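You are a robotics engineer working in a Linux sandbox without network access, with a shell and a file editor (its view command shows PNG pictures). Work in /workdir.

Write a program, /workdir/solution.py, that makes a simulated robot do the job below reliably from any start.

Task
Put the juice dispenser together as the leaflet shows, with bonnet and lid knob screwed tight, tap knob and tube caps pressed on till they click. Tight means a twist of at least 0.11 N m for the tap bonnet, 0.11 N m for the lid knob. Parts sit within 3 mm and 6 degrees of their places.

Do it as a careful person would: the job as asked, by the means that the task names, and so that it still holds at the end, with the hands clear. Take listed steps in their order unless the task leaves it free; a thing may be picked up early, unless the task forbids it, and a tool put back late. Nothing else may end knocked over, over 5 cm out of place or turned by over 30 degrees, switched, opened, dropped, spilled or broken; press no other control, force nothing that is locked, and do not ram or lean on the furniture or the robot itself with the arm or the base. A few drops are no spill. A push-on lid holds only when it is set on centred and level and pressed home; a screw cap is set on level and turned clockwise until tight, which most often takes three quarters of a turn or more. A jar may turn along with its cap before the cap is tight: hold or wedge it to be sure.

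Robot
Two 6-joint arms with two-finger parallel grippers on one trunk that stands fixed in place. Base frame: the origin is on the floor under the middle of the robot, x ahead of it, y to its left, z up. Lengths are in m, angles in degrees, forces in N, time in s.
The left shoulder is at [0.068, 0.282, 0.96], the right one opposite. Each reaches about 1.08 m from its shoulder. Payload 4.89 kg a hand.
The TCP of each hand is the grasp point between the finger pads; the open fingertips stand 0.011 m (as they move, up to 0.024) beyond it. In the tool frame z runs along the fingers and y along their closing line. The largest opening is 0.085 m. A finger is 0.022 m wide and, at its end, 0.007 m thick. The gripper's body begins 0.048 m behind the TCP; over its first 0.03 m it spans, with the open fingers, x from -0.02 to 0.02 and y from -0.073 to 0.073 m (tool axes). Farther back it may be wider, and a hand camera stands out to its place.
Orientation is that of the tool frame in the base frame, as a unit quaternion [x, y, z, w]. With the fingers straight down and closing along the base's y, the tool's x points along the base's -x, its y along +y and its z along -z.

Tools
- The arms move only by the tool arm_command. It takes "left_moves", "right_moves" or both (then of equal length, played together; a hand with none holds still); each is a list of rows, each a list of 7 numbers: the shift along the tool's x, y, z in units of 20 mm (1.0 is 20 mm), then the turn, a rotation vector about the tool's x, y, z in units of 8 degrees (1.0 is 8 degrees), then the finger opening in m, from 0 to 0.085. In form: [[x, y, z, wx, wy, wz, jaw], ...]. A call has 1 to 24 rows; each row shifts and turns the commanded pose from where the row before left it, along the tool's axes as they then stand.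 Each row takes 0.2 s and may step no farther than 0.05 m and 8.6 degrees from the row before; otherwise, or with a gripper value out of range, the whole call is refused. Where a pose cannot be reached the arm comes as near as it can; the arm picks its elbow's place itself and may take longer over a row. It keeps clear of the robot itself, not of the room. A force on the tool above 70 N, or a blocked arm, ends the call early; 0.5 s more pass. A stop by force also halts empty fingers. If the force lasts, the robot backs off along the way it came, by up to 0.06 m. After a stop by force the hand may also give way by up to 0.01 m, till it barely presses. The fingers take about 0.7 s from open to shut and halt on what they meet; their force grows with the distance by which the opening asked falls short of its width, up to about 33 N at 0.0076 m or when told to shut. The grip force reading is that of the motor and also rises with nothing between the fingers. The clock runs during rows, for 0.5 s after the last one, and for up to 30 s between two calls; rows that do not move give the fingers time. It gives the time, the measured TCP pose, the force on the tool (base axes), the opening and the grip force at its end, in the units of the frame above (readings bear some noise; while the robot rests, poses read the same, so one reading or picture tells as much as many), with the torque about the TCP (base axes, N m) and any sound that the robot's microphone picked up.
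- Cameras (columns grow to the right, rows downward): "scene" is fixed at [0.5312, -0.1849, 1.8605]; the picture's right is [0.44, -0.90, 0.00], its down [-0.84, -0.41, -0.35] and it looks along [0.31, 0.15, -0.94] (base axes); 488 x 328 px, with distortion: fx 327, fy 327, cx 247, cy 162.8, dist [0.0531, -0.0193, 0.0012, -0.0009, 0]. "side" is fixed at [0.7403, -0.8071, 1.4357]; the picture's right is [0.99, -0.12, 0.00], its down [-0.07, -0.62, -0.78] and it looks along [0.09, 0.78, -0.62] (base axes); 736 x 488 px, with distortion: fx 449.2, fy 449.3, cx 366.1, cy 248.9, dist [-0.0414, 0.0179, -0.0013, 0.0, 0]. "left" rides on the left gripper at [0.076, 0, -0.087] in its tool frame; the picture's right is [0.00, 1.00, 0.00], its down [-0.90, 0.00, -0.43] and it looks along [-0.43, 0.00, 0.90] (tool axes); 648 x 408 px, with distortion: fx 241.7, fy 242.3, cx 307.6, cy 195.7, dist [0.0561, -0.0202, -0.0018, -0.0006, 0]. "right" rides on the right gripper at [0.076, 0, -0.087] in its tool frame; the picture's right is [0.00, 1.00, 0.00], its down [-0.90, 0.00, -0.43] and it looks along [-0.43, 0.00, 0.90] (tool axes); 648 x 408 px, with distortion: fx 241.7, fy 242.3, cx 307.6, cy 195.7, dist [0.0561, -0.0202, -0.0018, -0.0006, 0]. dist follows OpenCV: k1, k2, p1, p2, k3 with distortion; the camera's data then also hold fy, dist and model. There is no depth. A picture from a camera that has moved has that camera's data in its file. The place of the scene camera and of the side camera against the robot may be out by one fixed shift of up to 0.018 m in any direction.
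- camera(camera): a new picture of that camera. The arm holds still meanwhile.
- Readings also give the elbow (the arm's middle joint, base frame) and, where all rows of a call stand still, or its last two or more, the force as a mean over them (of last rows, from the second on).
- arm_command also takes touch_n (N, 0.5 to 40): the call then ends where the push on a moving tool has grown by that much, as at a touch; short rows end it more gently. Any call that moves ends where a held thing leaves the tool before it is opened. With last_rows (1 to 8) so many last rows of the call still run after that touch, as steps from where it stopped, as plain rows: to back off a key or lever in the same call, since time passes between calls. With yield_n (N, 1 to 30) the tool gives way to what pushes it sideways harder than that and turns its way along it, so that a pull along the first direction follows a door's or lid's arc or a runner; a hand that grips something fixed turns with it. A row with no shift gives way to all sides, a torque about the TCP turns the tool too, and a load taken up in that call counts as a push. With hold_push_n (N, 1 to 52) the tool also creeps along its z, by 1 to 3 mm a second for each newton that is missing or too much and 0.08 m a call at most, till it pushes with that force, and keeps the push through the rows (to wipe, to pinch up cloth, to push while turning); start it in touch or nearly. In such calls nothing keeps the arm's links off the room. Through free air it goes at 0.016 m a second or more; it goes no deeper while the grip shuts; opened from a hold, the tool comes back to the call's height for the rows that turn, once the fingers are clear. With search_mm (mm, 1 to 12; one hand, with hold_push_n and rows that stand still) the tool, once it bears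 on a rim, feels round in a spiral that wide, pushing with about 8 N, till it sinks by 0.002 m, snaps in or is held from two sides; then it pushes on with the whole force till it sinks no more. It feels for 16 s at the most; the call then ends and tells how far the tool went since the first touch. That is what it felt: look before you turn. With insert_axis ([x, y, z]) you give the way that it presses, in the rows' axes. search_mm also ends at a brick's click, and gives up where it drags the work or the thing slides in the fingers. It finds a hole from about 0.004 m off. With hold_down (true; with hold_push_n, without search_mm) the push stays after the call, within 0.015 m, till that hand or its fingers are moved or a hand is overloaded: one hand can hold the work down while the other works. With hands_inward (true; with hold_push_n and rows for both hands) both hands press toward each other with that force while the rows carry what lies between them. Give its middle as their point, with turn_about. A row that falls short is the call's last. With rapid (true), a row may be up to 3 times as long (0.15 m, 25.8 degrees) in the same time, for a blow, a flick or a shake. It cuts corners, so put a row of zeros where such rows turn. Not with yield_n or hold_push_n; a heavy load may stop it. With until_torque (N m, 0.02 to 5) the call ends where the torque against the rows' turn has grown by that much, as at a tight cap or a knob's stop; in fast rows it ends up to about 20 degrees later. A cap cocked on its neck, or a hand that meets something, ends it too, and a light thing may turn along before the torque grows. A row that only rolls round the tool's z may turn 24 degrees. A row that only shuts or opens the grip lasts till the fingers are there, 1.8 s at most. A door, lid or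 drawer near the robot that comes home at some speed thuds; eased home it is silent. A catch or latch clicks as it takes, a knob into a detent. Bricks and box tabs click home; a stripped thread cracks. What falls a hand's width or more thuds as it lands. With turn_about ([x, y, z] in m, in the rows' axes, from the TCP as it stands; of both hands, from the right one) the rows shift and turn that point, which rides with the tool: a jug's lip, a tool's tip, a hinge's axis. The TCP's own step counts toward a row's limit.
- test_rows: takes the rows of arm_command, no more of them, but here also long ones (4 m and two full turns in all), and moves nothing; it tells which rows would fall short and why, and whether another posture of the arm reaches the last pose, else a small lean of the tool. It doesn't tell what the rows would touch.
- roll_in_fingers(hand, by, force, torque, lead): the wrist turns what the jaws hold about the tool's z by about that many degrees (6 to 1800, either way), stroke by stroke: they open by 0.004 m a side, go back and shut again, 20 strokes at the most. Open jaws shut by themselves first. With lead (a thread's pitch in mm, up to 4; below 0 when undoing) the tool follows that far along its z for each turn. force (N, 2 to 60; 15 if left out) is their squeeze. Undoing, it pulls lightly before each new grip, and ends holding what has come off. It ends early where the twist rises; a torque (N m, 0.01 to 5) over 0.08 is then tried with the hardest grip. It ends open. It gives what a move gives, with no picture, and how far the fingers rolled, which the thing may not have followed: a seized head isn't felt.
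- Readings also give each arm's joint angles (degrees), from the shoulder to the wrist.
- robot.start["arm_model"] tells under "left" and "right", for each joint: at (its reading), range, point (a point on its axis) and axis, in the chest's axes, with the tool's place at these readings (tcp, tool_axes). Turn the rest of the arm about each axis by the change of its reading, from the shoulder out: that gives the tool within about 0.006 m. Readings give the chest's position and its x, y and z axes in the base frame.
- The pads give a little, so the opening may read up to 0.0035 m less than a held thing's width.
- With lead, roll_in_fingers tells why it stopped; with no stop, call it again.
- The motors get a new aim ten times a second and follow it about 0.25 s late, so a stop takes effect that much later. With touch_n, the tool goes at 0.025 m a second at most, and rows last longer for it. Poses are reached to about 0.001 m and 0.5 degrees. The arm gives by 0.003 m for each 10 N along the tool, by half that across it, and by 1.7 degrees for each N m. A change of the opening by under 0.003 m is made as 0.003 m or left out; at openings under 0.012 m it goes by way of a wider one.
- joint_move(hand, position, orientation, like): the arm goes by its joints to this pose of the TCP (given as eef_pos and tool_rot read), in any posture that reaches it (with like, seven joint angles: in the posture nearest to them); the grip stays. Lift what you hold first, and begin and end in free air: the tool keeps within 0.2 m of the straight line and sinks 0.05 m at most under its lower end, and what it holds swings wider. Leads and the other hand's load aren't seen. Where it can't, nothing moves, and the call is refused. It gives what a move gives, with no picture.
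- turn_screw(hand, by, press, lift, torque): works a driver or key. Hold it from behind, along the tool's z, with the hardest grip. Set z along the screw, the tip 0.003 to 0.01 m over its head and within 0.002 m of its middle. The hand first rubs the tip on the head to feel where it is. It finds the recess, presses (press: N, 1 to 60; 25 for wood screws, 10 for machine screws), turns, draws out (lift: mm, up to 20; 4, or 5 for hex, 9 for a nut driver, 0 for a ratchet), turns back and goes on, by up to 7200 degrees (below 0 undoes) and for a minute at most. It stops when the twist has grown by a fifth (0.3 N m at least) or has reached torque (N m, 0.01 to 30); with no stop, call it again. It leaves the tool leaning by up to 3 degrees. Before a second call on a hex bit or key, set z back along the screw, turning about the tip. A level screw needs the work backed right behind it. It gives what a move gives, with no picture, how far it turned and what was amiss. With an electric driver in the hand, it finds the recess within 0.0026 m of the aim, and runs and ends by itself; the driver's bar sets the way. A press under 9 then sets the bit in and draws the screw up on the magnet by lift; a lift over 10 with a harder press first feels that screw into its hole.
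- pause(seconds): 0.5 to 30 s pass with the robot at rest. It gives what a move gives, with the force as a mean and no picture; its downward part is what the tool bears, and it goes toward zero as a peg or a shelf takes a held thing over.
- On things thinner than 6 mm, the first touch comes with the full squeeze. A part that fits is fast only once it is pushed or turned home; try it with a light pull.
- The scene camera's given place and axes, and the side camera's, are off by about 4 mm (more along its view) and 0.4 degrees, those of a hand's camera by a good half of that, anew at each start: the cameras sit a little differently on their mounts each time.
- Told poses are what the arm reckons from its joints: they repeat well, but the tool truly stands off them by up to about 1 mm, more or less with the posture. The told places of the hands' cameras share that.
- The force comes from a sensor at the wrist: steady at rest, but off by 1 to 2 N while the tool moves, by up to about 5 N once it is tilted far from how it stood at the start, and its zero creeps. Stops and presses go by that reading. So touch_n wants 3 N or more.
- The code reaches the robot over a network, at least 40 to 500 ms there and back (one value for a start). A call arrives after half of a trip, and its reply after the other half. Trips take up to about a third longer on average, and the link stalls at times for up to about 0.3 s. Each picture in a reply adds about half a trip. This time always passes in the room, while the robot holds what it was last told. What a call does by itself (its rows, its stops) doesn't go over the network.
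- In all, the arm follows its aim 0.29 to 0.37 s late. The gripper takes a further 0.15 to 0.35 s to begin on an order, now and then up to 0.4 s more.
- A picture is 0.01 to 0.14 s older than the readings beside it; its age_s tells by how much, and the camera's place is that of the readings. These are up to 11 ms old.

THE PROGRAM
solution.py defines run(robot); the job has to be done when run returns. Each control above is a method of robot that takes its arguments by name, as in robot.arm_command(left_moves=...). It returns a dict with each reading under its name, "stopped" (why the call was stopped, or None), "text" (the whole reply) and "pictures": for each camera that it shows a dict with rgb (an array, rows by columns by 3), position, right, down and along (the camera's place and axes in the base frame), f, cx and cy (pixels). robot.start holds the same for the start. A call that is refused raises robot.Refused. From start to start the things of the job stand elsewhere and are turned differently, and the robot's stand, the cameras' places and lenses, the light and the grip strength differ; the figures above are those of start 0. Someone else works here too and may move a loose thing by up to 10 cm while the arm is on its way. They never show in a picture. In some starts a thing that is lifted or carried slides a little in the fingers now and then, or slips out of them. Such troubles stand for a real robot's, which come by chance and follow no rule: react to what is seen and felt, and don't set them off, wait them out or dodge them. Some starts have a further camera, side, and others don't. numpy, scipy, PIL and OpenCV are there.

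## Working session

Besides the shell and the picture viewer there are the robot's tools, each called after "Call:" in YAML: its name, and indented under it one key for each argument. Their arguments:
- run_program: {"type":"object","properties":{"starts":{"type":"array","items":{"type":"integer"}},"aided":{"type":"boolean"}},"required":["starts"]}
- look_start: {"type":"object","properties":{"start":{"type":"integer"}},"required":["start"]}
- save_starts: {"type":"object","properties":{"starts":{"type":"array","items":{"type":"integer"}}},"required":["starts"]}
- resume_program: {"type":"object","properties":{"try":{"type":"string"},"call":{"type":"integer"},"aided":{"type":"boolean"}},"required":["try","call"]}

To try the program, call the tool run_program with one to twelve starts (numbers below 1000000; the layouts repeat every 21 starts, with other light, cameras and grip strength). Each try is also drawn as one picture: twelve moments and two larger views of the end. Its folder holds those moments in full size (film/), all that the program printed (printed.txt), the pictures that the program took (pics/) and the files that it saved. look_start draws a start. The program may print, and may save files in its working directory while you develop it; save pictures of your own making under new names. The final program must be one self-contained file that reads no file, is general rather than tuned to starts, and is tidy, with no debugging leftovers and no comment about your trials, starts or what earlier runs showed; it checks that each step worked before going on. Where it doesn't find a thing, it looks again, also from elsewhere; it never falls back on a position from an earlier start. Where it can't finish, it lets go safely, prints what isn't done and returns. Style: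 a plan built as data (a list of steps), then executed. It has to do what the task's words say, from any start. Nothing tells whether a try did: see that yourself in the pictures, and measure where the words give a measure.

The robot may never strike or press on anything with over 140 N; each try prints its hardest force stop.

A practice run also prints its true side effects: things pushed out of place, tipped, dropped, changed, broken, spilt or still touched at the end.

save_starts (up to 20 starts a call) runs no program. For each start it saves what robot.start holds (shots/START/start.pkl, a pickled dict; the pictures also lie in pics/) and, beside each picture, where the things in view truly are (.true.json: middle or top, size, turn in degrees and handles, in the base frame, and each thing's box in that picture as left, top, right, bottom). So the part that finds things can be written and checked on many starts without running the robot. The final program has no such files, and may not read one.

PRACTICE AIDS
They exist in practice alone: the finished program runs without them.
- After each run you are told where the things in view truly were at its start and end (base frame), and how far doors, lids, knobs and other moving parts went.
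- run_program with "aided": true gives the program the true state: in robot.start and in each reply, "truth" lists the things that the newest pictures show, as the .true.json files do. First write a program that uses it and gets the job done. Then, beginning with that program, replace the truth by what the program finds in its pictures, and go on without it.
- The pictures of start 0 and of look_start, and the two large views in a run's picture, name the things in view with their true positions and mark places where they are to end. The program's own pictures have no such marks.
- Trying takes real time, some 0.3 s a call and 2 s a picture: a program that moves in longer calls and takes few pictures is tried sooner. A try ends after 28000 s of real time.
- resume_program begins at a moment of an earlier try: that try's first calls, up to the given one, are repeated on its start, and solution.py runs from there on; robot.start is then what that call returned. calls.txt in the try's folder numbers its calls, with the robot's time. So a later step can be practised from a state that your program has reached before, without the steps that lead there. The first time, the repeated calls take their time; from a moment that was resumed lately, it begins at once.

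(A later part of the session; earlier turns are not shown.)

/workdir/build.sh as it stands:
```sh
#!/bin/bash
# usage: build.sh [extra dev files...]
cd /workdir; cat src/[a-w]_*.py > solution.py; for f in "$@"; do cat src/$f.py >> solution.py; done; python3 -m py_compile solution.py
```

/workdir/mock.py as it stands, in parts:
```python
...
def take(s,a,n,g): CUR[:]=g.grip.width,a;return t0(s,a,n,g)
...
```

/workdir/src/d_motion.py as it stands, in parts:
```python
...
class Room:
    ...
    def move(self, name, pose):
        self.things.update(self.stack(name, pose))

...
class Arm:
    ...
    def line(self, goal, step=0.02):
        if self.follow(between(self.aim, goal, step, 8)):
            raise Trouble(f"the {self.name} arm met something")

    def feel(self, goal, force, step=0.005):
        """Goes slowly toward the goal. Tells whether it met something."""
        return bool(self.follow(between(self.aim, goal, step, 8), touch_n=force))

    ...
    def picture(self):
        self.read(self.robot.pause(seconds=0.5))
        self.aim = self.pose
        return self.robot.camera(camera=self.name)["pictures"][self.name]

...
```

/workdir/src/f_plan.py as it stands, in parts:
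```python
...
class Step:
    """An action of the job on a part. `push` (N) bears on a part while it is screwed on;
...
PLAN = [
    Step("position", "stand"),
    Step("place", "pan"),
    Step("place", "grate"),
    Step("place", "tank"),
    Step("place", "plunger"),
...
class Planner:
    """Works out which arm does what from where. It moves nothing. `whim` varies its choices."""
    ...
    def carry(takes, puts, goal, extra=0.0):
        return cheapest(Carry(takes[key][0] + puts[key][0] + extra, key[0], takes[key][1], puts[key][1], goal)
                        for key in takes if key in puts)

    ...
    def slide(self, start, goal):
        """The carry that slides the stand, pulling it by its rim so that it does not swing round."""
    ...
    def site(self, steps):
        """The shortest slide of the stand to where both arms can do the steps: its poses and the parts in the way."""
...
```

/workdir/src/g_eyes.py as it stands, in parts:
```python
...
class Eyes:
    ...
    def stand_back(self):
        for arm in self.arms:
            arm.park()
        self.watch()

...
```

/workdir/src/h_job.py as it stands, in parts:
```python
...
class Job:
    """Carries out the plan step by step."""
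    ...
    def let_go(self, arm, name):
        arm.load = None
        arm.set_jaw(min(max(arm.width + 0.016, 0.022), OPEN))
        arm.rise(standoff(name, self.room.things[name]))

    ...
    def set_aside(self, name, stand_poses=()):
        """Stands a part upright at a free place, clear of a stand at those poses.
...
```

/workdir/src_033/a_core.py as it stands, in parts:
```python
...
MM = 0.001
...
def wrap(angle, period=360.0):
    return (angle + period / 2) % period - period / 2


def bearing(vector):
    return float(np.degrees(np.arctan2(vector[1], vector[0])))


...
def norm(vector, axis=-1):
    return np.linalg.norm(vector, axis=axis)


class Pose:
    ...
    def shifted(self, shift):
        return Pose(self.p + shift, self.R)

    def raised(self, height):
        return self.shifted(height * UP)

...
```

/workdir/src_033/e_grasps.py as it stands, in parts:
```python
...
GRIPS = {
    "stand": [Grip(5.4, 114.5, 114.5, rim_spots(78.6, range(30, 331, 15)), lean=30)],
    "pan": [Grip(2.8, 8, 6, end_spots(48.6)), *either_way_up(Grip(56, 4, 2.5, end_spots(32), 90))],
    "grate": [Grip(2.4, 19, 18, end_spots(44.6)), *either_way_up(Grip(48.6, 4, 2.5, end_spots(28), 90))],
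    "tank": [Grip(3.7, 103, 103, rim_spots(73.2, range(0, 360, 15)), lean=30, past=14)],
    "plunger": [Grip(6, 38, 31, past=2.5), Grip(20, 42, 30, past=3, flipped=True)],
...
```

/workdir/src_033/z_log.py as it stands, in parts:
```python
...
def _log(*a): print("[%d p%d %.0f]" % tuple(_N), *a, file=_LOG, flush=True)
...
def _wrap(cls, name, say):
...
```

View /workdir/v/a.png

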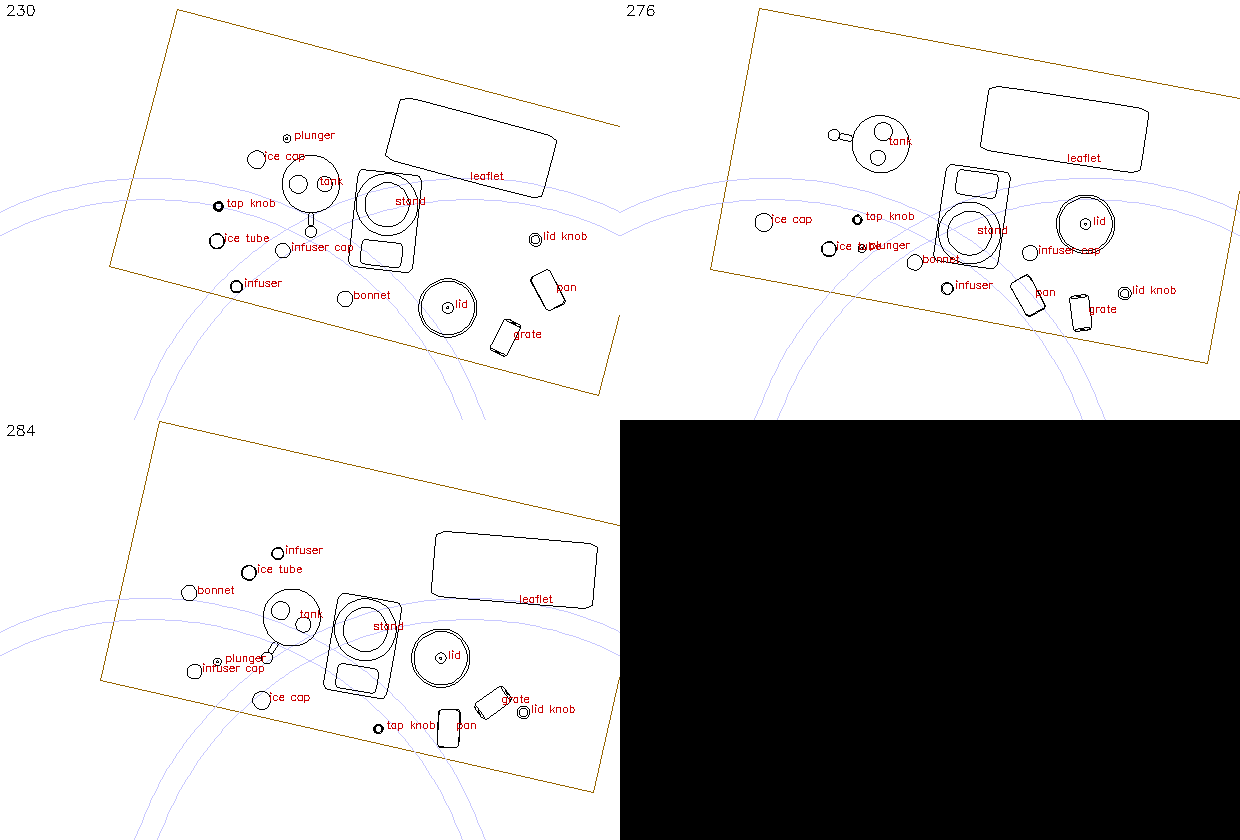

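```bash
cd /workdir; cat > src/y_lean.py <<'E'
# practice only: rehearse the tank relay at a steep lean
GRIPS["tank"] = [replace(GRIPS["tank"][0], lean=50)]
PLAN[1:] = [Step("place", "tank")]
_holds = Planner.holds; _FIRST = []
def _steep(s, name, pose, rise=0.0):
    h = _holds(s, name, pose, rise)
    if name == "tank" and pose is s.room.things["tank"] and len(_JOB[0].todo) == 1:
        _FIRST.append(pose.p)
        if norm(pose.p - _FIRST[0]) < .01: h = {k: v for k, v in h.items() if k[1][1] == (50 if pose.p[0] > .97 else 40)}
    return h
Planner.holds = _steep
_wrap(Job, "take", lambda s, r, a, n, g: "    width %.1f" % (a.width / MM))
E
./build.sh x_dev z_log y_lean
```

```text
(no output)
```

Call:
run_program:
  starts: [15,16,36,37,20,41]
  aided: true

```text
start 15: the program ran to its end; ended at 195 s after 115 calls; force stops 0; side effects: none; picture: runs/036_start15/film.png
truly, at the start (base frame, m): juice dispenser stand middle [0.8, 0.017, 0.803], turned -98.0 degrees; drip pan middle [0.7, -0.184, 0.75], turned 104.0 degrees; drip grate middle [0.785, -0.448, 0.756], turned -40.0 degrees; juice tank middle [1.003, 0.252, 0.807], turned -87.0 degrees; tap plunger middle [0.873, -0.156, 0.769], turned -63.0 degrees; ice tube middle [1.124, 0.389, 0.796], turned 155.0 degrees; fruit infuser middle [0.658, 0.279, 0.796], turned -89.0 degrees; tank lid middle [0.87, -0.278, 0.759], turned -98.0 degrees; tap bonnet middle [0.781, 0.366, 0.748], turned 87.0 degrees; tap knob middle [0.625, 0.327, 0.753], turned 100.0 degrees; ice tube cap middle [0.747, 0.276, 0.747], turned -104.0 degrees; fruit infuser cap middle [0.731, 0.174, 0.747], turned 26.0 degrees; lid knob middle [0.875, -0.434, 0.754], turned 154.0 degrees
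truly, at the end (base frame, m): juice dispenser stand middle [0.773, 0.054, 0.803], turned -101.0 degrees; drip pan middle [0.7, -0.184, 0.75], turned 104.0 degrees; drip grate middle [0.785, -0.448, 0.756], turned -40.0 degrees; juice tank middle [1.003, 0.252, 0.807], turned -87.0 degrees; tap plunger middle [0.873, -0.156, 0.769], turned -63.0 degrees; ice tube middle [1.124, 0.389, 0.796], turned 155.0 degrees; fruit infuser middle [0.658, 0.279, 0.796], turned -89.0 degrees; tank lid middle [0.87, -0.278, 0.759], turned -98.0 degrees; tap bonnet middle [0.781, 0.366, 0.748], turned 87.0 degrees; tap knob middle [0.625, 0.327, 0.753], turned 100.0 degrees; ice tube cap middle [0.747, 0.276, 0.747], turned -104.0 degrees; fruit infuser cap middle [0.695, 0.216, 0.747], turned 27.0 degrees; lid knob middle [0.875, -0.434, 0.754], turned 154.0 degrees; juice dispenser leaflet middle [1.095, -0.303, 0.873], turned -83.0 degrees
Trying to position the stand: the stand does not slide

start 16: the program ran to its end; ended at 190 s after 92 calls; force stops 0; side effects: none; picture: runs/036_start16/film.png
truly, at the start (base frame, m): juice dispenser stand middle [0.858, -0.177, 0.803], turned -100.0 degrees; drip pan middle [0.659, -0.342, 0.75], turned 157.0 degrees; drip grate middle [0.697, -0.654, 0.756], turned 145.0 degrees; juice tank middle [1.022, 0.03, 0.807], turned 86.0 degrees; tap plunger middle [0.876, -0.344, 0.769], turned 56.0 degrees; ice tube middle [0.896, 0.257, 0.796], turned -138.0 degrees; fruit infuser middle [0.707, 0.206, 0.796], turned 29.0 degrees; tank lid middle [0.815, -0.474, 0.759], turned -106.0 degrees; tap bonnet middle [0.802, 0.002, 0.748], turned 66.0 degrees; tap knob middle [0.642, -0.249, 0.753], turned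 -108.0 degrees; ice tube cap middle [0.728, 0.015, 0.747], turned -76.0 degrees; fruit infuser cap middle [0.808, 0.159, 0.747], turned -168.0 degrees; lid knob middle [0.639, -0.518, 0.754], turned 37.0 degrees
truly, at the end (base frame, m): juice dispenser stand middle [0.77, -0.105, 0.803], turned -103.0 degrees; drip pan middle [0.659, -0.342, 0.75], turned 157.0 degrees; drip grate middle [0.697, -0.654, 0.756], turned 145.0 degrees; juice tank middle [1.022, 0.03, 0.807], turned 86.0 degrees; tap plunger middle [0.876, -0.344, 0.769], turned 56.0 degrees; ice tube middle [0.896, 0.257, 0.796], turned -138.0 degrees; fruit infuser middle [0.707, 0.206, 0.796], turned 29.0 degrees; tank lid middle [0.815, -0.474, 0.759], turned -106.0 degrees; tap bonnet middle [0.791, 0.039, 0.748], turned 64.0 degrees; tap knob middle [0.642, -0.249, 0.753], turned -108.0 degrees; ice tube cap middle [0.721, 0.093, 0.747], turned -64.0 degrees; fruit infuser cap middle [0.808, 0.159, 0.747], turned -168.0 degrees; lid knob middle [0.639, -0.518, 0.754], turned 37.0 degrees

start 36: the program ran to its end; ended at 145 s after 75 calls; force stops 0; side effects: none; picture: runs/036_start36/film.png
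truly, at the start (base frame, m): juice dispenser stand middle [0.8, 0.017, 0.803], turned -98.0 degrees; drip pan middle [0.7, -0.184, 0.75], turned 104.0 degrees; drip grate middle [0.785, -0.448, 0.756], turned -40.0 degrees; juice tank middle [1.003, 0.252, 0.807], turned -87.0 degrees; tap plunger middle [0.873, -0.156, 0.769], turned -63.0 degrees; ice tube middle [1.124, 0.389, 0.796], turned 155.0 degrees; fruit infuser middle [0.658, 0.279, 0.796], turned -89.0 degrees; tank lid middle [0.87, -0.278, 0.759], turned -98.0 degrees; tap bonnet middle [0.781, 0.366, 0.748], turned 87.0 degrees; tap knob middle [0.625, 0.327, 0.753], turned 100.0 degrees; ice tube cap middle [0.747, 0.276, 0.747], turned -104.0 degrees; fruit infuser cap middle [0.731, 0.174, 0.747], turned 26.0 degrees; lid knob middle [0.875, -0.434, 0.754], turned 154.0 degrees
truly, at the end (base frame, m): juice dispenser stand middle [0.768, 0.077, 0.803], turned -102.0 degrees; drip pan middle [0.7, -0.184, 0.75], turned 104.0 degrees; drip grate middle [0.785, -0.448, 0.756], turned -40.0 degrees; juice tank middle [1.003, 0.252, 0.807], turned -87.0 degrees; tap plunger middle [0.873, -0.156, 0.769], turned -63.0 degrees; ice tube middle [1.124, 0.389, 0.796], turned 155.0 degrees; fruit infuser middle [0.658, 0.279, 0.796], turned -89.0 degrees; tank lid middle [0.87, -0.278, 0.759], turned -98.0 degrees; tap bonnet middle [0.781, 0.366, 0.748], turned 87.0 degrees; tap knob middle [0.625, 0.327, 0.753], turned 100.0 degrees; ice tube cap middle [0.747, 0.276, 0.747], turned -104.0 degrees; fruit infuser cap middle [0.695, 0.226, 0.747], turned 29.0 degrees; lid knob middle [0.875, -0.434, 0.754], turned 154.0 degrees

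start 37: the program ran to its end; ended at 303 s after 181 calls; force stops 0; side effects: none; picture: runs/036_start37/film.png
truly, at the start (base frame, m): juice dispenser stand middle [0.858, -0.177, 0.803], turned -100.0 degrees; drip pan middle [0.659, -0.342, 0.75], turned 157.0 degrees; drip grate middle [0.696, -0.654, 0.756], turned 145.0 degrees; juice tank middle [1.022, 0.03, 0.807], turned 86.0 degrees; tap plunger middle [0.876, -0.344, 0.769], turned 56.0 degrees; ice tube middle [0.896, 0.257, 0.796], turned -138.0 degrees; fruit infuser middle [0.707, 0.206, 0.796], turned 29.0 degrees; tank lid middle [0.815, -0.474, 0.759], turned -106.0 degrees; tap bonnet middle [0.802, 0.002, 0.748], turned 66.0 degrees; tap knob middle [0.641, -0.249, 0.753], turned -108.0 degrees; ice tube cap middle [0.728, 0.014, 0.747], turned -76.0 degrees; fruit infuser cap middle [0.808, 0.158, 0.747], turned -168.0 degrees; lid knob middle [0.639, -0.518, 0.754], turned 37.0 degrees
truly, at the end (base frame, m): juice dispenser stand middle [0.823, -0.145, 0.803], turned -101.0 degrees; drip pan middle [0.659, -0.342, 0.75], turned 157.0 degrees; drip grate middle [0.696, -0.654, 0.756], turned 145.0 degrees; juice tank middle [1.022, 0.03, 0.807], turned 86.0 degrees; tap plunger middle [0.876, -0.344, 0.769], turned 56.0 degrees; ice tube middle [0.896, 0.257, 0.796], turned -138.0 degrees; fruit infuser middle [0.707, 0.206, 0.796], turned 29.0 degrees; tank lid middle [0.815, -0.474, 0.759], turned -106.0 degrees; tap bonnet middle [0.82, 0.054, 0.748], turned 64.0 degrees; tap knob middle [0.641, -0.249, 0.753], turned -108.0 degrees; ice tube cap middle [0.726, 0.088, 0.747], turned -65.0 degrees; fruit infuser cap middle [0.808, 0.158, 0.747],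 turned -168.0 degrees; lid knob middle [0.639, -0.518, 0.754], turned 37.0 degrees; juice dispenser leaflet middle [1.085, -0.535, 0.873], turned -93.0 degrees
Trying to position the stand: the stand does not slide
Trying to position the stand: the stand does not slide

start 20: the program ran to its end; ended at 168 s after 93 calls; force stops 0; side effects: none; picture: runs/036_start20/film.png
truly, at the start (base frame, m): juice dispenser stand middle [0.85, -0.102, 0.803], turned -97.0 degrees; drip pan middle [0.674, -0.426, 0.75], turned -153.0 degrees; drip grate middle [0.658, -0.568, 0.756], turned -63.0 degrees; juice tank middle [0.96, 0.122, 0.807], turned 180.0 degrees; tap plunger middle [0.632, -0.121, 0.769], turned -65.0 degrees; ice tube middle [0.721, 0.337, 0.796], turned 164.0 degrees; fruit infuser middle [0.797, 0.303, 0.796], turned 138.0 degrees; tank lid middle [0.86, -0.355, 0.759], turned -92.0 degrees; tap bonnet middle [0.668, -0.022, 0.748], turned 171.0 degrees; tap knob middle [0.752, 0.146, 0.753], turned -94.0 degrees; ice tube cap middle [0.892, 0.309, 0.747], turned -3.0 degrees; fruit infuser cap middle [0.704, 0.089, 0.747], turned -56.0 degrees; lid knob middle [0.788, -0.476, 0.754], turned -111.0 degrees
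truly, at the end (base frame, m): juice dispenser stand middle [0.784, -0.087, 0.803], turned -99.0 degrees; drip pan middle [0.674, -0.426, 0.75], turned -153.0 degrees; drip grate middle [0.658, -0.568, 0.756], turned -63.0 degrees; juice tank middle [0.96, 0.122, 0.807], turned 180.0 degrees; tap plunger middle [0.661, -0.256, 0.769], turned -72.0 degrees; ice tube middle [0.721, 0.337, 0.796], turned 164.0 degrees; fruit infuser middle [0.797, 0.303, 0.796], turned 138.0 degrees; tank lid middle [0.86, -0.355, 0.759], turned -92.0 degrees; tap bonnet middle [0.669, 0.214, 0.748], turned -167.0 degrees; tap knob middle [0.752, 0.146, 0.753], turned -94.0 degrees; ice tube cap middle [0.892, 0.309, 0.747], turned -3.0 degrees; fruit infuser cap middle [0.704, 0.089, 0.747], turned -56.0 degrees; lid knob middle [0.788, -0.476, 0.754], turned -111.0 degrees

start 41: the program ran to its end; ended at 204 s after 122 calls; force stops 0; side effects: none; picture: runs/036_start41/film.png
truly, at the start (base frame, m): juice dispenser stand middle [0.85, -0.102, 0.803], turned -97.0 degrees; drip pan middle [0.674, -0.426, 0.75], turned -153.0 degrees; drip grate middle [0.658, -0.568, 0.756], turned -63.0 degrees; juice tank middle [0.96, 0.122, 0.807], turned 180.0 degrees; tap plunger middle [0.632, -0.121, 0.769], turned -65.0 degrees; ice tube middle [0.721, 0.337, 0.796], turned 164.0 degrees; fruit infuser middle [0.797, 0.303, 0.796], turned 138.0 degrees; tank lid middle [0.86, -0.355, 0.759], turned -92.0 degrees; tap bonnet middle [0.668, -0.022, 0.748], turned 171.0 degrees; tap knob middle [0.752, 0.146, 0.753], turned -94.0 degrees; ice tube cap middle [0.892, 0.309, 0.747], turned -3.0 degrees; fruit infuser cap middle [0.704, 0.089, 0.747],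 turned -56.0 degrees; lid knob middle [0.788, -0.476, 0.754], turned -111.0 degrees
truly, at the end (base frame, m): juice dispenser stand middle [0.818, -0.148, 0.803], turned -99.0 degrees; drip pan middle [0.674, -0.426, 0.75], turned -153.0 degrees; drip grate middle [0.658, -0.568, 0.756], turned -63.0 degrees; juice tank middle [0.96, 0.122, 0.807], turned 180.0 degrees; tap plunger middle [0.66, -0.255, 0.769], turned -72.0 degrees; ice tube middle [0.721, 0.337, 0.796], turned 164.0 degrees; fruit infuser middle [0.797, 0.303, 0.796], turned 138.0 degrees; tank lid middle [0.86, -0.355, 0.759], turned -92.0 degrees; tap bonnet middle [0.67, 0.215, 0.748], turned -166.0 degrees; tap knob middle [0.752, 0.146, 0.753], turned -94.0 degrees; ice tube cap middle [0.892, 0.309, 0.747], turned -3.0 degrees; fruit infuser cap middle [0.704, 0.089, 0.747], turned -56.0 degrees; lid knob middle [0.788, -0.476, 0.754], turned -111.0 degrees; juice dispenser leaflet middle [1.105, -0.439, 0.873], turned -83.0 degrees
Trying to position the stand: the stand is not where it was
```

```bash
cd /workdir; for d in $(ls -d runs/03[6-9]_*); do echo == $d; grep -E "tank|width|TROUBLE|STOP|TEXT|CRASH" $d/log.txt | grep -v "watch\|standing" | cut -c1-150 | tail -22; done
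```

```text
== runs/036_start15
[49 p14 92]     width 38.9
[69 p18 127]     width 5.2
[74 p18 136] TROUBLE in position the stand does not slide support 0.76 ([0.773, 0.054, 0.803], 0)
[115 p31 194] CRASH Traceback (most recent call last):
    if name == "tank" and pose is s.room.things["tank"] and len(_JOB[0].todo) == 1:
KeyError: 'tank'
[115 p31 194] END tank true off [-176.  -246.1 -112. ] yaw 14 tilt 0
== runs/036_start16
[49 p14 103]     width 46.8
[67 p17 144]     width 38.7
[83 p20 171]     width 5.2
[92 p22 189] CRASH Traceback (most recent call last):
    if name == "tank" and pose is s.room.things["tank"] and len(_JOB[0].todo) == 1:
KeyError: 'tank'
[92 p22 189] END tank true off [-139.6 -183.1 -112. ] yaw 9 tilt 0
== runs/036_start20
[49 p14 91]     width 39.6
[68 p17 127]     width 6.0
[84 p20 152]     width 5.3
[93 p22 168] CRASH Traceback (most recent call last):
    if name == "tank" and pose is s.room.things["tank"] and len(_JOB[0].todo) == 1:
KeyError: 'tank'
[93 p22 168] END tank true off [-102.7 -201.9 -112. ] yaw -81 tilt 0
== runs/036_start36
[49 p14 93]     width 38.8
[66 p17 129]     width 5.2
[75 p19 144] CRASH Traceback (most recent call last):
    if name == "tank" and pose is s.room.things["tank"] and len(_JOB[0].todo) == 1:
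KeyError: 'tank'
[75 p19 144] END tank true off [-181.4 -228.4 -112. ] yaw 15 tilt 0
== runs/036_start37
[49 p14 92]     width 46.9
[67 p17 128]     width 38.9
[83 p20 152]     width 5.3
[88 p20 160] TROUBLE in position the stand does not slide support 0.71 ([0.835, -0.158, 0.803], 0)
[136 p34 238]     width 5.3
[141 p34 246] TROUBLE in position the stand does not slide support 0.73 ([0.823, -0.145, 0.803], 0)
[181 p47 303] CRASH Traceback (most recent call last):
    if name == "tank" and pose is s.room.things["tank"] and len(_JOB[0].todo) == 1:
KeyError: 'tank'
[181 p47 303] END tank true off [ -86.2 -205.8 -112. ] yaw 7 tilt 0
== runs/036_start41
[49 p14 91]     width 39.6
[68 p17 126]     width 6.0
[81 p20 146] TROUBLE in spot the stand is not where it was support 0.15 ([0.818, -0.148, 0.803], 0)
[122 p33 204] CRASH Traceback (most recent call last):
    if name == "tank" and pose is s.room.things["tank"] and len(_JOB[0].todo) == 1:
KeyError: 'tank'
[122 p33 204] END tank true off [ -59.6 -256.8 -112. ] yaw -81 tilt 0
```

```bash
cd /workdir; grep -h -B12 "does not slide" runs/03[026]_*/log.txt | grep -E "site| f \[|does not" | cut -c1-150 | tail -40; sed -i 's/s.room.things\["tank"\] and/s.room.things.get("tank") and/' src/y_lean.py; cat > src/y_slide.py <<'E'
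# practice only: drag forces at several lifts
_pos = Job.position; _ONCE = []
def _drag(s, step):
    if _ONCE: return
    way, movers = s.planner.site(_FULL)
    for name in movers: s.set_aside(name, way)
    _ONCE.append(1)
    for k, lift in enumerate((3, 3, 7, 7, 12, 12, 7)):
        here = s.room.things["stand"]; goal = here.shifted((way[0 if k % 2 else -1].p - here.p) * (1, 1, 0))
        try: carry = s.planner.slide(here, goal)
        except Trouble: _log("DRAG none"); continue
        arm = carry.arm; s.take(arm, "stand", carry.take); f0 = arm.force.copy(); t0 = _T["stand"]
        arm.line(arm.aim.raised(lift * MM)); F = [arm.force - f0]; d = goal.p - here.p; u = d / norm(d)
        for j in range(3):
            b = arm.feel(arm.aim.shifted(d / 3), 25); F.append(arm.force - f0)
            if b: break
        arm.picture(); tilt = _RAW["stand"]["tilt"]
        arm.line(arm.aim.raised((1 - lift) * MM)); F.append(arm.force - f0); s.let_go(arm, "stand"); arm.picture(); s.room.move("stand", _T["stand"])
        _log("DRAG lift", lift, "dir %.0f spot %.0f lean %d" % (bearing(u @ here.R), bearing(carry.take.pose.p), carry.take.lean), "BLOCKED" * b, " ".join("%.0f/%.0f" % (f @ u, f[2]) for f in F), "tilt", tilt, "off", ((_T["stand"].p - t0.p - d) / MM).round()[:2], "yaw %.0f" % wrap(_T["stand"].yaw - t0.yaw))
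    s.eyes.stand_back()
_FULL = list(PLAN); Job.position = _drag
E
./build.sh x_dev z_log y_slide y_lean
```

```text
[121 p27 250]       f [ 5.   1.4 -5.3] tq -0.03 z 0.8787 None
[122 p27 252]       f [-6.4 -6.4  0.3] tq -0.10 z 0.8777 stopped in row 8 (le
[123 p27 253]       f [-7.3 -5.6  2.3] tq -0.11 z 0.8777 None
[125 p27 257] TROUBLE in position the stand does not slide support 0.74 ([0.796, 0.232, 0.803], 0)
[40 p13 57]   site [-0.09  0.04  0.  ] []
[48 p14 91]       f [ 0.9  0.3 -7.1] tq 0.08 z 0.8788 None
[49 p14 94]       f [-5.1  6.7 -0.1] tq 0.05 z 0.8788 stopped in row 10 (r
[50 p14 94]       f [-5.   6.3  0. ] tq 0.12 z 0.8788 None
[52 p14 99] TROUBLE in position the stand does not slide support 0.74 ([0.824, -0.158, 0.803], 0)
[40 p13 57]   site [-0.03  0.05  0.  ] ['infuser cap']
[70 p18 128]       f [-0.1 -0.2 -7.2] tq 0.18 z 0.8787 None
[71 p18 131]       f [-4.3  7.7 -0.6] tq -0.07 z 0.8782 stopped in row 11 (r
[72 p18 132]       f [-7.4  5.2  0.9] tq -0.04 z 0.8782 None
[74 p18 136] TROUBLE in position the stand does not slide support 0.76 ([0.773, 0.054, 0.803], 0)
[83 p20 152]       f [ 1.9 -1.9  0.9] tq 0.02 z 0.8788 None
[84 p20 153]       f [ 4.7 -1.5 -5.1] tq 0.03 z 0.8788 None
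[85 p20 155]       f [-11.    3.6   3. ] tq 0.11 z 0.8775 stopped in row 8 (ri
[86 p20 156]       f [-10.    4.9   3.3] tq 0.11 z 0.8775 None
[88 p20 160] TROUBLE in position the stand does not slide support 0.71 ([0.835, -0.158, 0.803], 0)
[129 p33 217]   site [-0.06  0.06  0.  ] []
[136 p34 238]       f [ 2.2 -1.6  0.4] tq 0.04 z 0.8789 None
[137 p34 239]       f [ 2.2 -3.2 -5. ] tq 0.05 z 0.8789 None
[138 p34 241]       f [-8.2  7.1 -0.1] tq 0.11 z 0.8778 stopped in row 5 (ri
[139 p34 242]       f [-10.4   5.9   3.8] tq 0.11 z 0.8778 None
[141 p34 246] TROUBLE in position the stand does not slide support 0.73 ([0.823, -0.145, 0.803], 0)
```

Call:
run_program:
  starts: [15,37,20]
  aided: true

```text
start 15: the program ran to its end; ended at 863 s after 473 calls; force stops 0; side effects: none; picture: runs/037_start15/film.png
truly, at the start (base frame, m): juice dispenser stand middle [0.8, 0.017, 0.803], turned -98.0 degrees; drip pan middle [0.7, -0.184, 0.75], turned 104.0 degrees; drip grate middle [0.785, -0.448, 0.756], turned -40.0 degrees; juice tank middle [1.003, 0.252, 0.807], turned -87.0 degrees; tap plunger middle [0.873, -0.156, 0.769], turned -63.0 degrees; ice tube middle [1.124, 0.389, 0.796], turned 155.0 degrees; fruit infuser middle [0.658, 0.279, 0.796], turned -89.0 degrees; tank lid middle [0.87, -0.278, 0.759], turned -98.0 degrees; tap bonnet middle [0.781, 0.366, 0.748], turned 87.0 degrees; tap knob middle [0.625, 0.327, 0.753], turned 100.0 degrees; ice tube cap middle [0.747, 0.276, 0.747], turned -104.0 degrees; fruit infuser cap middle [0.731, 0.174, 0.747], turned 26.0 degrees; lid knob middle [0.875, -0.434, 0.754], turned 154.0 degrees
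truly, at the end (base frame, m): juice dispenser stand middle [0.762, 0.155, 0.803], turned -101.0 degrees; drip pan middle [0.7, -0.184, 0.75], turned 104.0 degrees; drip grate middle [0.785, -0.448, 0.756], turned -40.0 degrees; juice tank middle [0.773, 0.153, 0.919], turned -102.0 degrees; tap plunger middle [0.873, -0.156, 0.769], turned -63.0 degrees; ice tube middle [1.124, 0.389, 0.796], turned 155.0 degrees; fruit infuser middle [0.776, -0.122, 0.796], turned -103.0 degrees; tank lid middle [0.87, -0.278, 0.759], turned -98.0 degrees; tap bonnet middle [0.781, 0.366, 0.748], turned 87.0 degrees; tap knob middle [0.625, 0.327, 0.753], turned 100.0 degrees; ice tube cap middle [0.712, 0.321, 0.747], turned -103.0 degrees; fruit infuser cap middle [0.713, -0.323, 0.747], turned -18.0 degrees; lid knob middle [0.875, -0.434, 0.754], turned 154.0 degrees
Trying to position the stand: the left arm met something
Trying to place the tank: the tank cannot be brought to its seat
Trying to place the tank: the tank slid in the fingers
The dispenser is put together.

start 37: the program ran to its end; ended at 325 s after 205 calls; force stops 0; side effects: none; picture: runs/037_start37/film.png
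truly, at the start (base frame, m): juice dispenser stand middle [0.858, -0.177, 0.803], turned -100.0 degrees; drip pan middle [0.659, -0.342, 0.75], turned 157.0 degrees; drip grate middle [0.696, -0.654, 0.756], turned 145.0 degrees; juice tank middle [1.022, 0.03, 0.807], turned 86.0 degrees; tap plunger middle [0.876, -0.344, 0.769], turned 56.0 degrees; ice tube middle [0.896, 0.257, 0.796], turned -138.0 degrees; fruit infuser middle [0.707, 0.206, 0.796], turned 29.0 degrees; tank lid middle [0.815, -0.474, 0.759], turned -106.0 degrees; tap bonnet middle [0.802, 0.002, 0.748], turned 66.0 degrees; tap knob middle [0.641, -0.249, 0.753], turned -108.0 degrees; ice tube cap middle [0.728, 0.014, 0.747], turned -76.0 degrees; fruit infuser cap middle [0.808, 0.158, 0.747], turned -168.0 degrees; lid knob middle [0.639, -0.518, 0.754], turned 37.0 degrees
truly, at the end (base frame, m): juice dispenser stand middle [0.771, -0.128, 0.803], turned -109.0 degrees; drip pan middle [0.659, -0.342, 0.75], turned 157.0 degrees; drip grate middle [0.696, -0.654, 0.756], turned 145.0 degrees; juice tank middle [0.782, -0.132, 0.919], turned -109.0 degrees; tap plunger middle [0.876, -0.344, 0.769], turned 56.0 degrees; ice tube middle [0.896, 0.257, 0.796], turned -138.0 degrees; fruit infuser middle [0.707, 0.206, 0.796], turned 29.0 degrees; tank lid middle [0.815, -0.474, 0.759], turned -106.0 degrees; tap bonnet middle [0.802, 0.002, 0.748], turned 66.0 degrees; tap knob middle [0.641, -0.249, 0.753], turned -108.0 degrees; ice tube cap middle [0.728, 0.014, 0.747], turned -76.0 degrees; fruit infuser cap middle [0.808, 0.158, 0.747], turned -168.0 degrees; lid knob middle [0.639, -0.518, 0.754], turned 37.0 degrees
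The dispenser is put together.

start 20: the program ran to its end; ended at 396 s after 239 calls; force stops 0; side effects: none; picture: runs/037_start20/film.png
truly, at the start (base frame, m): juice dispenser stand middle [0.85, -0.102, 0.803], turned -97.0 degrees; drip pan middle [0.674, -0.426, 0.75], turned -153.0 degrees; drip grate middle [0.658, -0.568, 0.756], turned -63.0 degrees; juice tank middle [0.96, 0.122, 0.807], turned 180.0 degrees; tap plunger middle [0.632, -0.121, 0.769], turned -65.0 degrees; ice tube middle [0.721, 0.337, 0.796], turned 164.0 degrees; fruit infuser middle [0.797, 0.303, 0.796], turned 138.0 degrees; tank lid middle [0.86, -0.355, 0.759], turned -92.0 degrees; tap bonnet middle [0.668, -0.022, 0.748], turned 171.0 degrees; tap knob middle [0.752, 0.146, 0.753], turned -94.0 degrees; ice tube cap middle [0.892, 0.309, 0.747], turned -3.0 degrees; fruit infuser cap middle [0.704, 0.089, 0.747], turned -56.0 degrees; lid knob middle [0.788, -0.476, 0.754], turned -111.0 degrees
truly, at the end (base frame, m): juice dispenser stand middle [0.763, -0.121, 0.803], turned -89.0 degrees; drip pan middle [0.674, -0.426, 0.75], turned -153.0 degrees; drip grate middle [0.658, -0.568, 0.756], turned -63.0 degrees; juice tank middle [0.774, -0.121, 0.919], turned -89.0 degrees; tap plunger middle [0.66, -0.275, 0.769], turned -72.0 degrees; ice tube middle [0.721, 0.337, 0.796], turned 164.0 degrees; fruit infuser middle [0.797, 0.303, 0.796], turned 138.0 degrees; tank lid middle [0.86, -0.355, 0.759], turned -92.0 degrees; tap bonnet middle [0.669, 0.214, 0.748], turned -167.0 degrees; tap knob middle [0.752, 0.146, 0.753], turned -94.0 degrees; ice tube cap middle [0.892, 0.309, 0.747], turned -3.0 degrees; fruit infuser cap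 middle [0.704, 0.089, 0.747], turned -56.0 degrees; lid knob middle [0.788, -0.476, 0.754], turned -111.0 degrees
The dispenser is put together.
```

```bash
cd /workdir; for d in $(ls -d runs/037_*); do echo == $d; grep -E "DRAG" $d/log.txt | cut -c1-170;  sed -n '/DONE position/,$p' $d/log.txt | grep -E "tank|width|TROUBLE|STOP|TEXT|CRASH|Error" | grep -v "watch\|standing" | cut -c1-150 | tail -22; done
```

```text
== runs/037_start15
[136 p29 279] DRAG lift 3 dir -68 spot -45 lean 0  -1/-5 -3/-7 -3/-8 -3/-10 -3/-2 tilt 0 off [-3. -3.] yaw -1
[155 p32 313] DRAG lift 3 dir 111 spot 75 lean 0  -1/-4 -5/-9 -5/-8 -5/-8 -4/-4 tilt 0 off [-8.  1.] yaw -4
[173 p35 345] DRAG lift 7 dir -68 spot -45 lean 0  1/-13 1/-14 1/-14 -0/-14 0/-1 tilt 0 off [-1. -1.] yaw -1
[191 p38 378] DRAG lift 7 dir 116 spot 90 lean 0  -0/-12 -3/-9 -4/-7 -4/-7 -2/3 tilt 0 off [-9.  2.] yaw 4
== runs/037_start20
[95 p22 177] DRAG lift 3 dir 14 spot 30 lean 0  1/-7 -5/-8 -5/-8 -4/-10 -4/-6 tilt 0 off [ 2. -3.] yaw 2
[112 p25 199] DRAG lift 3 dir -166 spot 30 lean 0  -1/-8 -8/-7 -9/-6 -8/-7 -12/-4 tilt 0 off [-4.  4.] yaw 4
[129 p28 221] DRAG lift 7 dir 10 spot 30 lean 0  -1/-12 -1/-12 -3/-10 -5/-10 -0/3 tilt 0 off [ 2. -2.] yaw 2
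[146 p31 246] DRAG lift 7 dir -173 spot -30 lean 0  -1/-14 -9/-8 -10/-6 -10/-6 -11/-4 tilt 2 off [-7. -2.] yaw -4
[163 p34 272] DRAG lift 12 dir 9 spot 30 lean 0  2/-15 1/-15 0/-14 0/-13 6/1 tilt 4 off [ 1. -9.] yaw 0
[180 p37 294] DRAG lift 12 dir -165 spot 30 lean 0  1/-14 -4/-11 -6/-8 -6/-8 -6/-6 tilt 4 off [-3.  2.] yaw 2
[197 p40 317] DRAG lift 7 dir 9 spot 30 lean 0  -1/-14 -3/-12 -4/-10 -5/-9 -1/3 tilt 0 off [ 3. -3.] yaw 2
== runs/037_start37
[58 p16 106] DRAG lift 3 dir -14 spot -30 lean 0  2/-7 -3/-9 -3/-9 -3/-10 -2/-6 tilt 0 off [4. 2.] yaw -3
[75 p19 129] DRAG lift 3 dir 168 spot 147 lean 10  -0/-5 -6/-3 -8/-2 -6/-5 -7/-0 tilt 0 off [-3. -2.] yaw -2
[92 p22 152] DRAG lift 7 dir -11 spot -30 lean 0  1/-11 -1/-10 -2/-9 -0/-10 2/2 tilt 0 off [2. 3.] yaw -2
[109 p25 174] DRAG lift 7 dir 171 spot 147 lean 10  -2/-14 -5/-8 -5/-6 -5/-7 -6/3 tilt 0 off [-2.  0.] yaw -2
[126 p28 198] DRAG lift 12 dir -5 spot -30 lean 0  2/-15 1/-14 -1/-13 1/-13 1/0 tilt 3 off [3. 6.] yaw -1
[142 p31 218] DRAG lift 12 dir 172 spot 147 lean 10 BLOCKED 1/-15 -1/-13 2/-0 3/6 tilt 0 off [-44.  17.] yaw 2
[159 p34 239] DRAG lift 7 dir -9 spot -30 lean 0  -0/-13 -2/-11 -3/-10 -4/-8 -2/4 tilt 0 off [2. 1.] yaw -1
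```

```bash
cd /workdir; sed -n '/DRAG lift 7 dir 116/,$p' runs/037_start15/log.txt | grep -v "watch\|standing\|spot" | cut -c1-170 | head -60; for s in 20 37; do echo == $s; tac runs/037_start$s/log.txt | sed '/DRAG/q' | tac | grep -v "watch\|standing\|END" | cut -c1-150; done; grep -B9 "BLOCKED" runs/037_start37/log.txt | cut -c1-150
```

```text
[198 p39 392]       f [ 3.2 -4.1  0.3] tq 0.01 z 0.8795 None
[198 p39 392]     width 4.0
[199 p39 393]       f [  1.2  -2.3 -14.8] tq -0.07 z 0.8848 None
[200 p39 396]       f [ -0.4  -2.6 -14.2] tq -0.31 z 0.8906 None
[201 p39 399]       f [ -0.1  -3.1 -13.9] tq -0.27 z 0.8906 None
[202 p39 402]       f [-3.1  3.7 -1.6] tq -0.02 z 0.8920 None
[205 p40 404]     STOP stopped in row 1 (left hand): the held thing left the tool; the commanded pose i
[205 p40 404]       f [ 0.1 -0.8  1.7] tq 0.01 z 0.8895 stopped in row 1 (le
[205 p40 404] TROUBLE in do the left arm met something support 0.66 ([0.762, 0.155, 0.803], 0)
[246 p53 463] SURVEY 
[254 p54 491]     width 5.6
[257 p55 494]     load tank 0.54 slide -0.3 turn 1.4 err [ 0.3  1.  -0.7] yaw 0.0 tilt 0.6/1
[258 p56 494]   picked tank left lean 40 cost 16 goal [0.708 0.534 0.74 ] 0
[269 p57 516]     width 5.6
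[272 p58 519]     load tank 0.61 slide 0.2 turn 2.4 err [-0.4  0.8 -0.2] yaw -0.2 tilt 0.6/1
[273 p59 519]   picked tank left lean 40 cost 16 goal [0.708 0.534 0.74 ] 0
[284 p60 540]     width 5.6
[287 p61 544]     load tank 0.59 slide 0.3 turn 2.4 err [-0.6  0.8 -0.3] yaw 0.2 tilt 0.3/0
[288 p62 544]   picked tank left lean 40 cost 16 goal [0.708 0.534 0.74 ] 0
[299 p63 565]     width 5.6
[302 p64 568]     load tank 0.57 slide -0.2 turn 1.8 err [0.1 1.  0.3] yaw 0.5 tilt 0.7/1
[303 p65 568]   picked tank left lean 40 cost 16 goal [0.708 0.534 0.74 ] 0
[308 p65 577] TROUBLE in place the tank cannot be brought to its seat support 0.57 ([0.682, 0.515, 0.807], 0)
[348 p78 634] SURVEY 
[356 p79 663]     width 5.6
[359 p80 666]     load tank 0.66 slide -0.5 turn 2.5 err [-0.7  0.6 -0. ] yaw 0.3 tilt 0.2/0
[360 p81 666]   picked tank left lean 40 cost 16 goal [0.708 0.534 0.74 ] 0
[371 p82 688]     width 5.6
[374 p83 691]     load tank 0.66 slide -0.6 turn 2.1 err [-0.6  0.6  0.4] yaw -0.5 tilt 0.2/0
[375 p84 691]   picked tank left lean 40 cost 16 goal [0.708 0.534 0.74 ] 0
[386 p85 713]       f [-1.8 -2.3  1.4] tq 0.16 z 0.8690 None
[386 p85 713]     width 5.6
[389 p86 716]     load tank 0.51 slide 6.2 turn 4.4 err [ 1.2  1.1 -2.3] yaw 0.6 tilt 4.2/4
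[392 p86 722] TROUBLE in pick the tank slid in the fingers support 0.51 ([0.687, 0.516, 0.807], 0)
[432 p99 780] SURVEY 
[440 p100 809]       f [-0.2 -2.6  0.7] tq 0.18 z 0.8689 None
[440 p100 809]     width 5.6
[443 p101 813]     load tank 0.55 slide -1.3 turn 2.4 err [ 0.1 -0.9 -0.4] yaw -0.3 tilt 0.3/1
[444 p102 813]   picked tank left lean 40 cost 18 goal [0.908 0.548 0.74 ] 0
[456 p103 836]     width 4.3
[459 p104 839]     load tank 0.71 slide -0.0 turn 0.5 err [-0.5  0.3  0.3] yaw 0.1 tilt 0.7/1
[460 p105 839]   picked tank left lean 0 cost 2 goal [0.805 0.147 0.852] 0
[463 p106 846]     load tank 0.77 slide -0.3 turn 0.2 err [-0.3 -0.5  0.3] yaw -0.6 tilt 0.5/0
[468 p106 854]   PECKS tank True 1 0.1 2.9!
[472 p107 859]     seat tank True [0.3 0.5 0.1] tilt 0.0 proud 0.2
[472 p107 859] DONE place the tank true off [-0.2  0.4 -0. ] yaw -1 tilt 0
[473 p107 863] END pan true off [-90.3 344.6 -12. ] yaw 25 tilt 0
[473 p107 863] END grate true off [  18.6 -276.7   -4. ] yaw 36 tilt 0
[473 p107 863] END tank true off [-0.2  0.4 -0. ] yaw -1 tilt 0
[473 p107 863] END plunger true off [-254.6  281.5 -128. ] yaw 0 tilt 0
[473 p107 863] END bonnet true off [-155.  -506.9  -18. ] yaw 0 tilt 0
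[473 p107 863] END tap knob true off [   1.7 -542.9  -48. ] yaw 0 tilt 0
[473 p107 863] END ice tube true off [-261.8 -269.8 -116. ] yaw 0 tilt 0
[473 p107 863] END infuser true off [ -27.6  232.4 -116. ] yaw 0 tilt 0
[473 p107 863] END ice cap true off [-235.7  344.7 -103. ] yaw 0 tilt 0
[473 p107 863] END infuser cap true off [  16.2  210.  -103. ] yaw 0 tilt 0
[473 p107 863] END lid true off [-152.   401.4 -239. ] yaw 0 tilt 0
[473 p107 863] END lid knob true off [-26.7 153.8 -26. ] yaw 0 tilt 0
[473 p107 863] FINISHED 0 left; real 1102 s [874.  94.]
== 20
[197 p40 317] DRAG lift 7 dir 9 spot 30 lean 0  -1/-14 -3/-12 -4/-10 -5/-9 -1/3 tilt 0 off [ 3. -3.] yaw 2
[203 p42 333]     spot tank 0.65 moved 0.5 err [1.4 0.1 0.4] yaw -0.1 tilt 0.0/0
[206 p42 338]     width 5.6
[209 p43 341]     load tank 0.49 slide -0.3 turn 0.8 err [1.2 0.  0.2] yaw 0.2 tilt 0.3/1
[210 p44 341]   picked tank left lean 40 cost 17 goal [0.805 0.43  0.74 ] 0
[219 p45 362]     spot tank 0.70 moved 0.9 err [0.1 0.2 0.4] yaw -0.3 tilt 0.0/0
[222 p45 367]     width 2.7
[225 p46 370]     load tank 0.70 slide -0.4 turn 0.6 err [-0.2  0.6 -0.2] yaw -0.5 tilt 0.7/1
[226 p47 370]   picked tank left lean 0 cost 0 goal [ 0.806 -0.12   0.852] 0
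[229 p48 378]     load tank 0.64 slide -0.4 turn 0.2 err [0.4 0.6 0.6] yaw -0.2 tilt 0.5/1
[229 p48 378]     spot stand 0.61 moved 0.8 err [0.7 0.4 0. ] yaw 0.1 tilt 0.0/0
[234 p48 387]   PECKS tank True 1 -0.8 3.3!
[238 p49 391]     spot stand 0.70 moved 0.2 err [ 0.8  0.6 -0. ] yaw 0.1 tilt 0.0/0
[238 p49 391]     spot tank 0.68 moved 0.1 err [0.8 0.7 1. ] yaw 0.0 tilt 0.2/0
[238 p49 391]     seat tank True [-0.2  0.3  0.8] tilt 0.2 proud 1.0
[238 p49 391] DONE place the tank true off [0.  0.2 0. ] yaw 0 tilt 0
[239 p49 396] FINISHED 0 left; real 493 s [409.  36.]
== 37
[159 p34 239] DRAG lift 7 dir -9 spot -30 lean 0  -0/-13 -2/-11 -3/-10 -4/-8 -2/4 tilt 0 off [2. 1.] yaw -1
[165 p36 256]     spot tank 0.62 moved 1.2 err [1.3 0.7 0.4] yaw -0.1 tilt 0.0/0
[168 p36 261]       f [-1.8 -0.9  3. ] tq 0.08 z 0.8676 None
[168 p36 261]     width 6.3
[171 p37 264]     load tank 0.33 slide 1.2 turn 3.3 err [ 3.4  0.3 -1.8] yaw 2.7 tilt 0.3/1
[172 p38 264]   picked tank left lean 50 cost 24 goal [0.811 0.352 0.74 ] 0
[182 p39 290]     spot tank 0.64 moved 4.0 err [-0.6  1.8  0.4] yaw 0.3 tilt 0.0/0
[185 p40 292]     spot tank 0.65 moved 0.4 err [-0.2  1.8  0.4] yaw 0.4 tilt 0.0/0
[188 p40 297]     width 4.0
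[191 p41 300]     load tank 0.67 slide -1.1 turn 1.2 err [-0.3  1.8  0.9] yaw -0.4 tilt 0.8/1
[192 p42 300]   picked tank left lean 10 cost 5 goal [ 0.812 -0.142  0.852] 0
[195 p43 307]     load tank 0.63 slide 0.3 turn 0.5 err [0.4 0.5 0.2] yaw -0.2 tilt 0.5/1
[195 p43 307]     spot stand 0.72 moved 0.5 err [ 0.5 -0.2 -0. ] yaw 0.3 tilt 0.0/0
[200 p43 316]   PECKS tank True 1 0.2 3.4!
[204 p44 320]     spot stand 0.78 moved 0.1 err [ 0.5 -0.3 -0. ] yaw 0.4 tilt 0.0/0
[204 p44 320]     spot tank 0.65 moved 0.7 err [0.5 1.  0.6] yaw 0.3 tilt 0.0/0
[204 p44 320]     seat tank True [-0.3 -0.9  0.2] tilt 0.0 proud 0.3
[204 p44 320] DONE place the tank true off [-0.7  0.2  0. ] yaw 0 tilt 0
[205 p44 325] FINISHED 0 left; real 413 s [339.  33.]
[126 p28 198] DRAG lift 12 dir -5 spot -30 lean 0  2/-15 1/-14 -1/-13 1/-13 1/0 tilt 3 off [3. 6.] yaw -1
[129 p29 200]     spot stand 0.69 moved 0.5 err [ 0.3  0.5 -0. ] yaw -0.1 tilt 0.0/0
[132 p29 206]       f [-2.2  1.5  0.2] tq 0.14 z 0.8803 None
[132 p29 206]     width 5.3
[133 p29 207]       f [ -1.5   1.4 -15. ] tq -0.03 z 0.8883 None
[134 p29 209]       f [ -3.6   0.3 -12.5] tq 0.29 z 0.8928 None
[135 p29 211]     STOP stopped in row 7 (right hand): the held thing left the tool; the commanded pose 
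[135 p29 211]       f [-0.3  0.2  0.1] tq 0.00 z 0.8925 stopped in row 7 (ri
[138 p30 213]       f [ 0.2 -0.4  5.7] tq 0.04 z 0.8846 None
[142 p31 218] DRAG lift 12 dir 172 spot 147 lean 10 BLOCKED 1/-15 -1/-13 2/-0 3/6 tilt 0 off [-44.  17.] yaw 2
```

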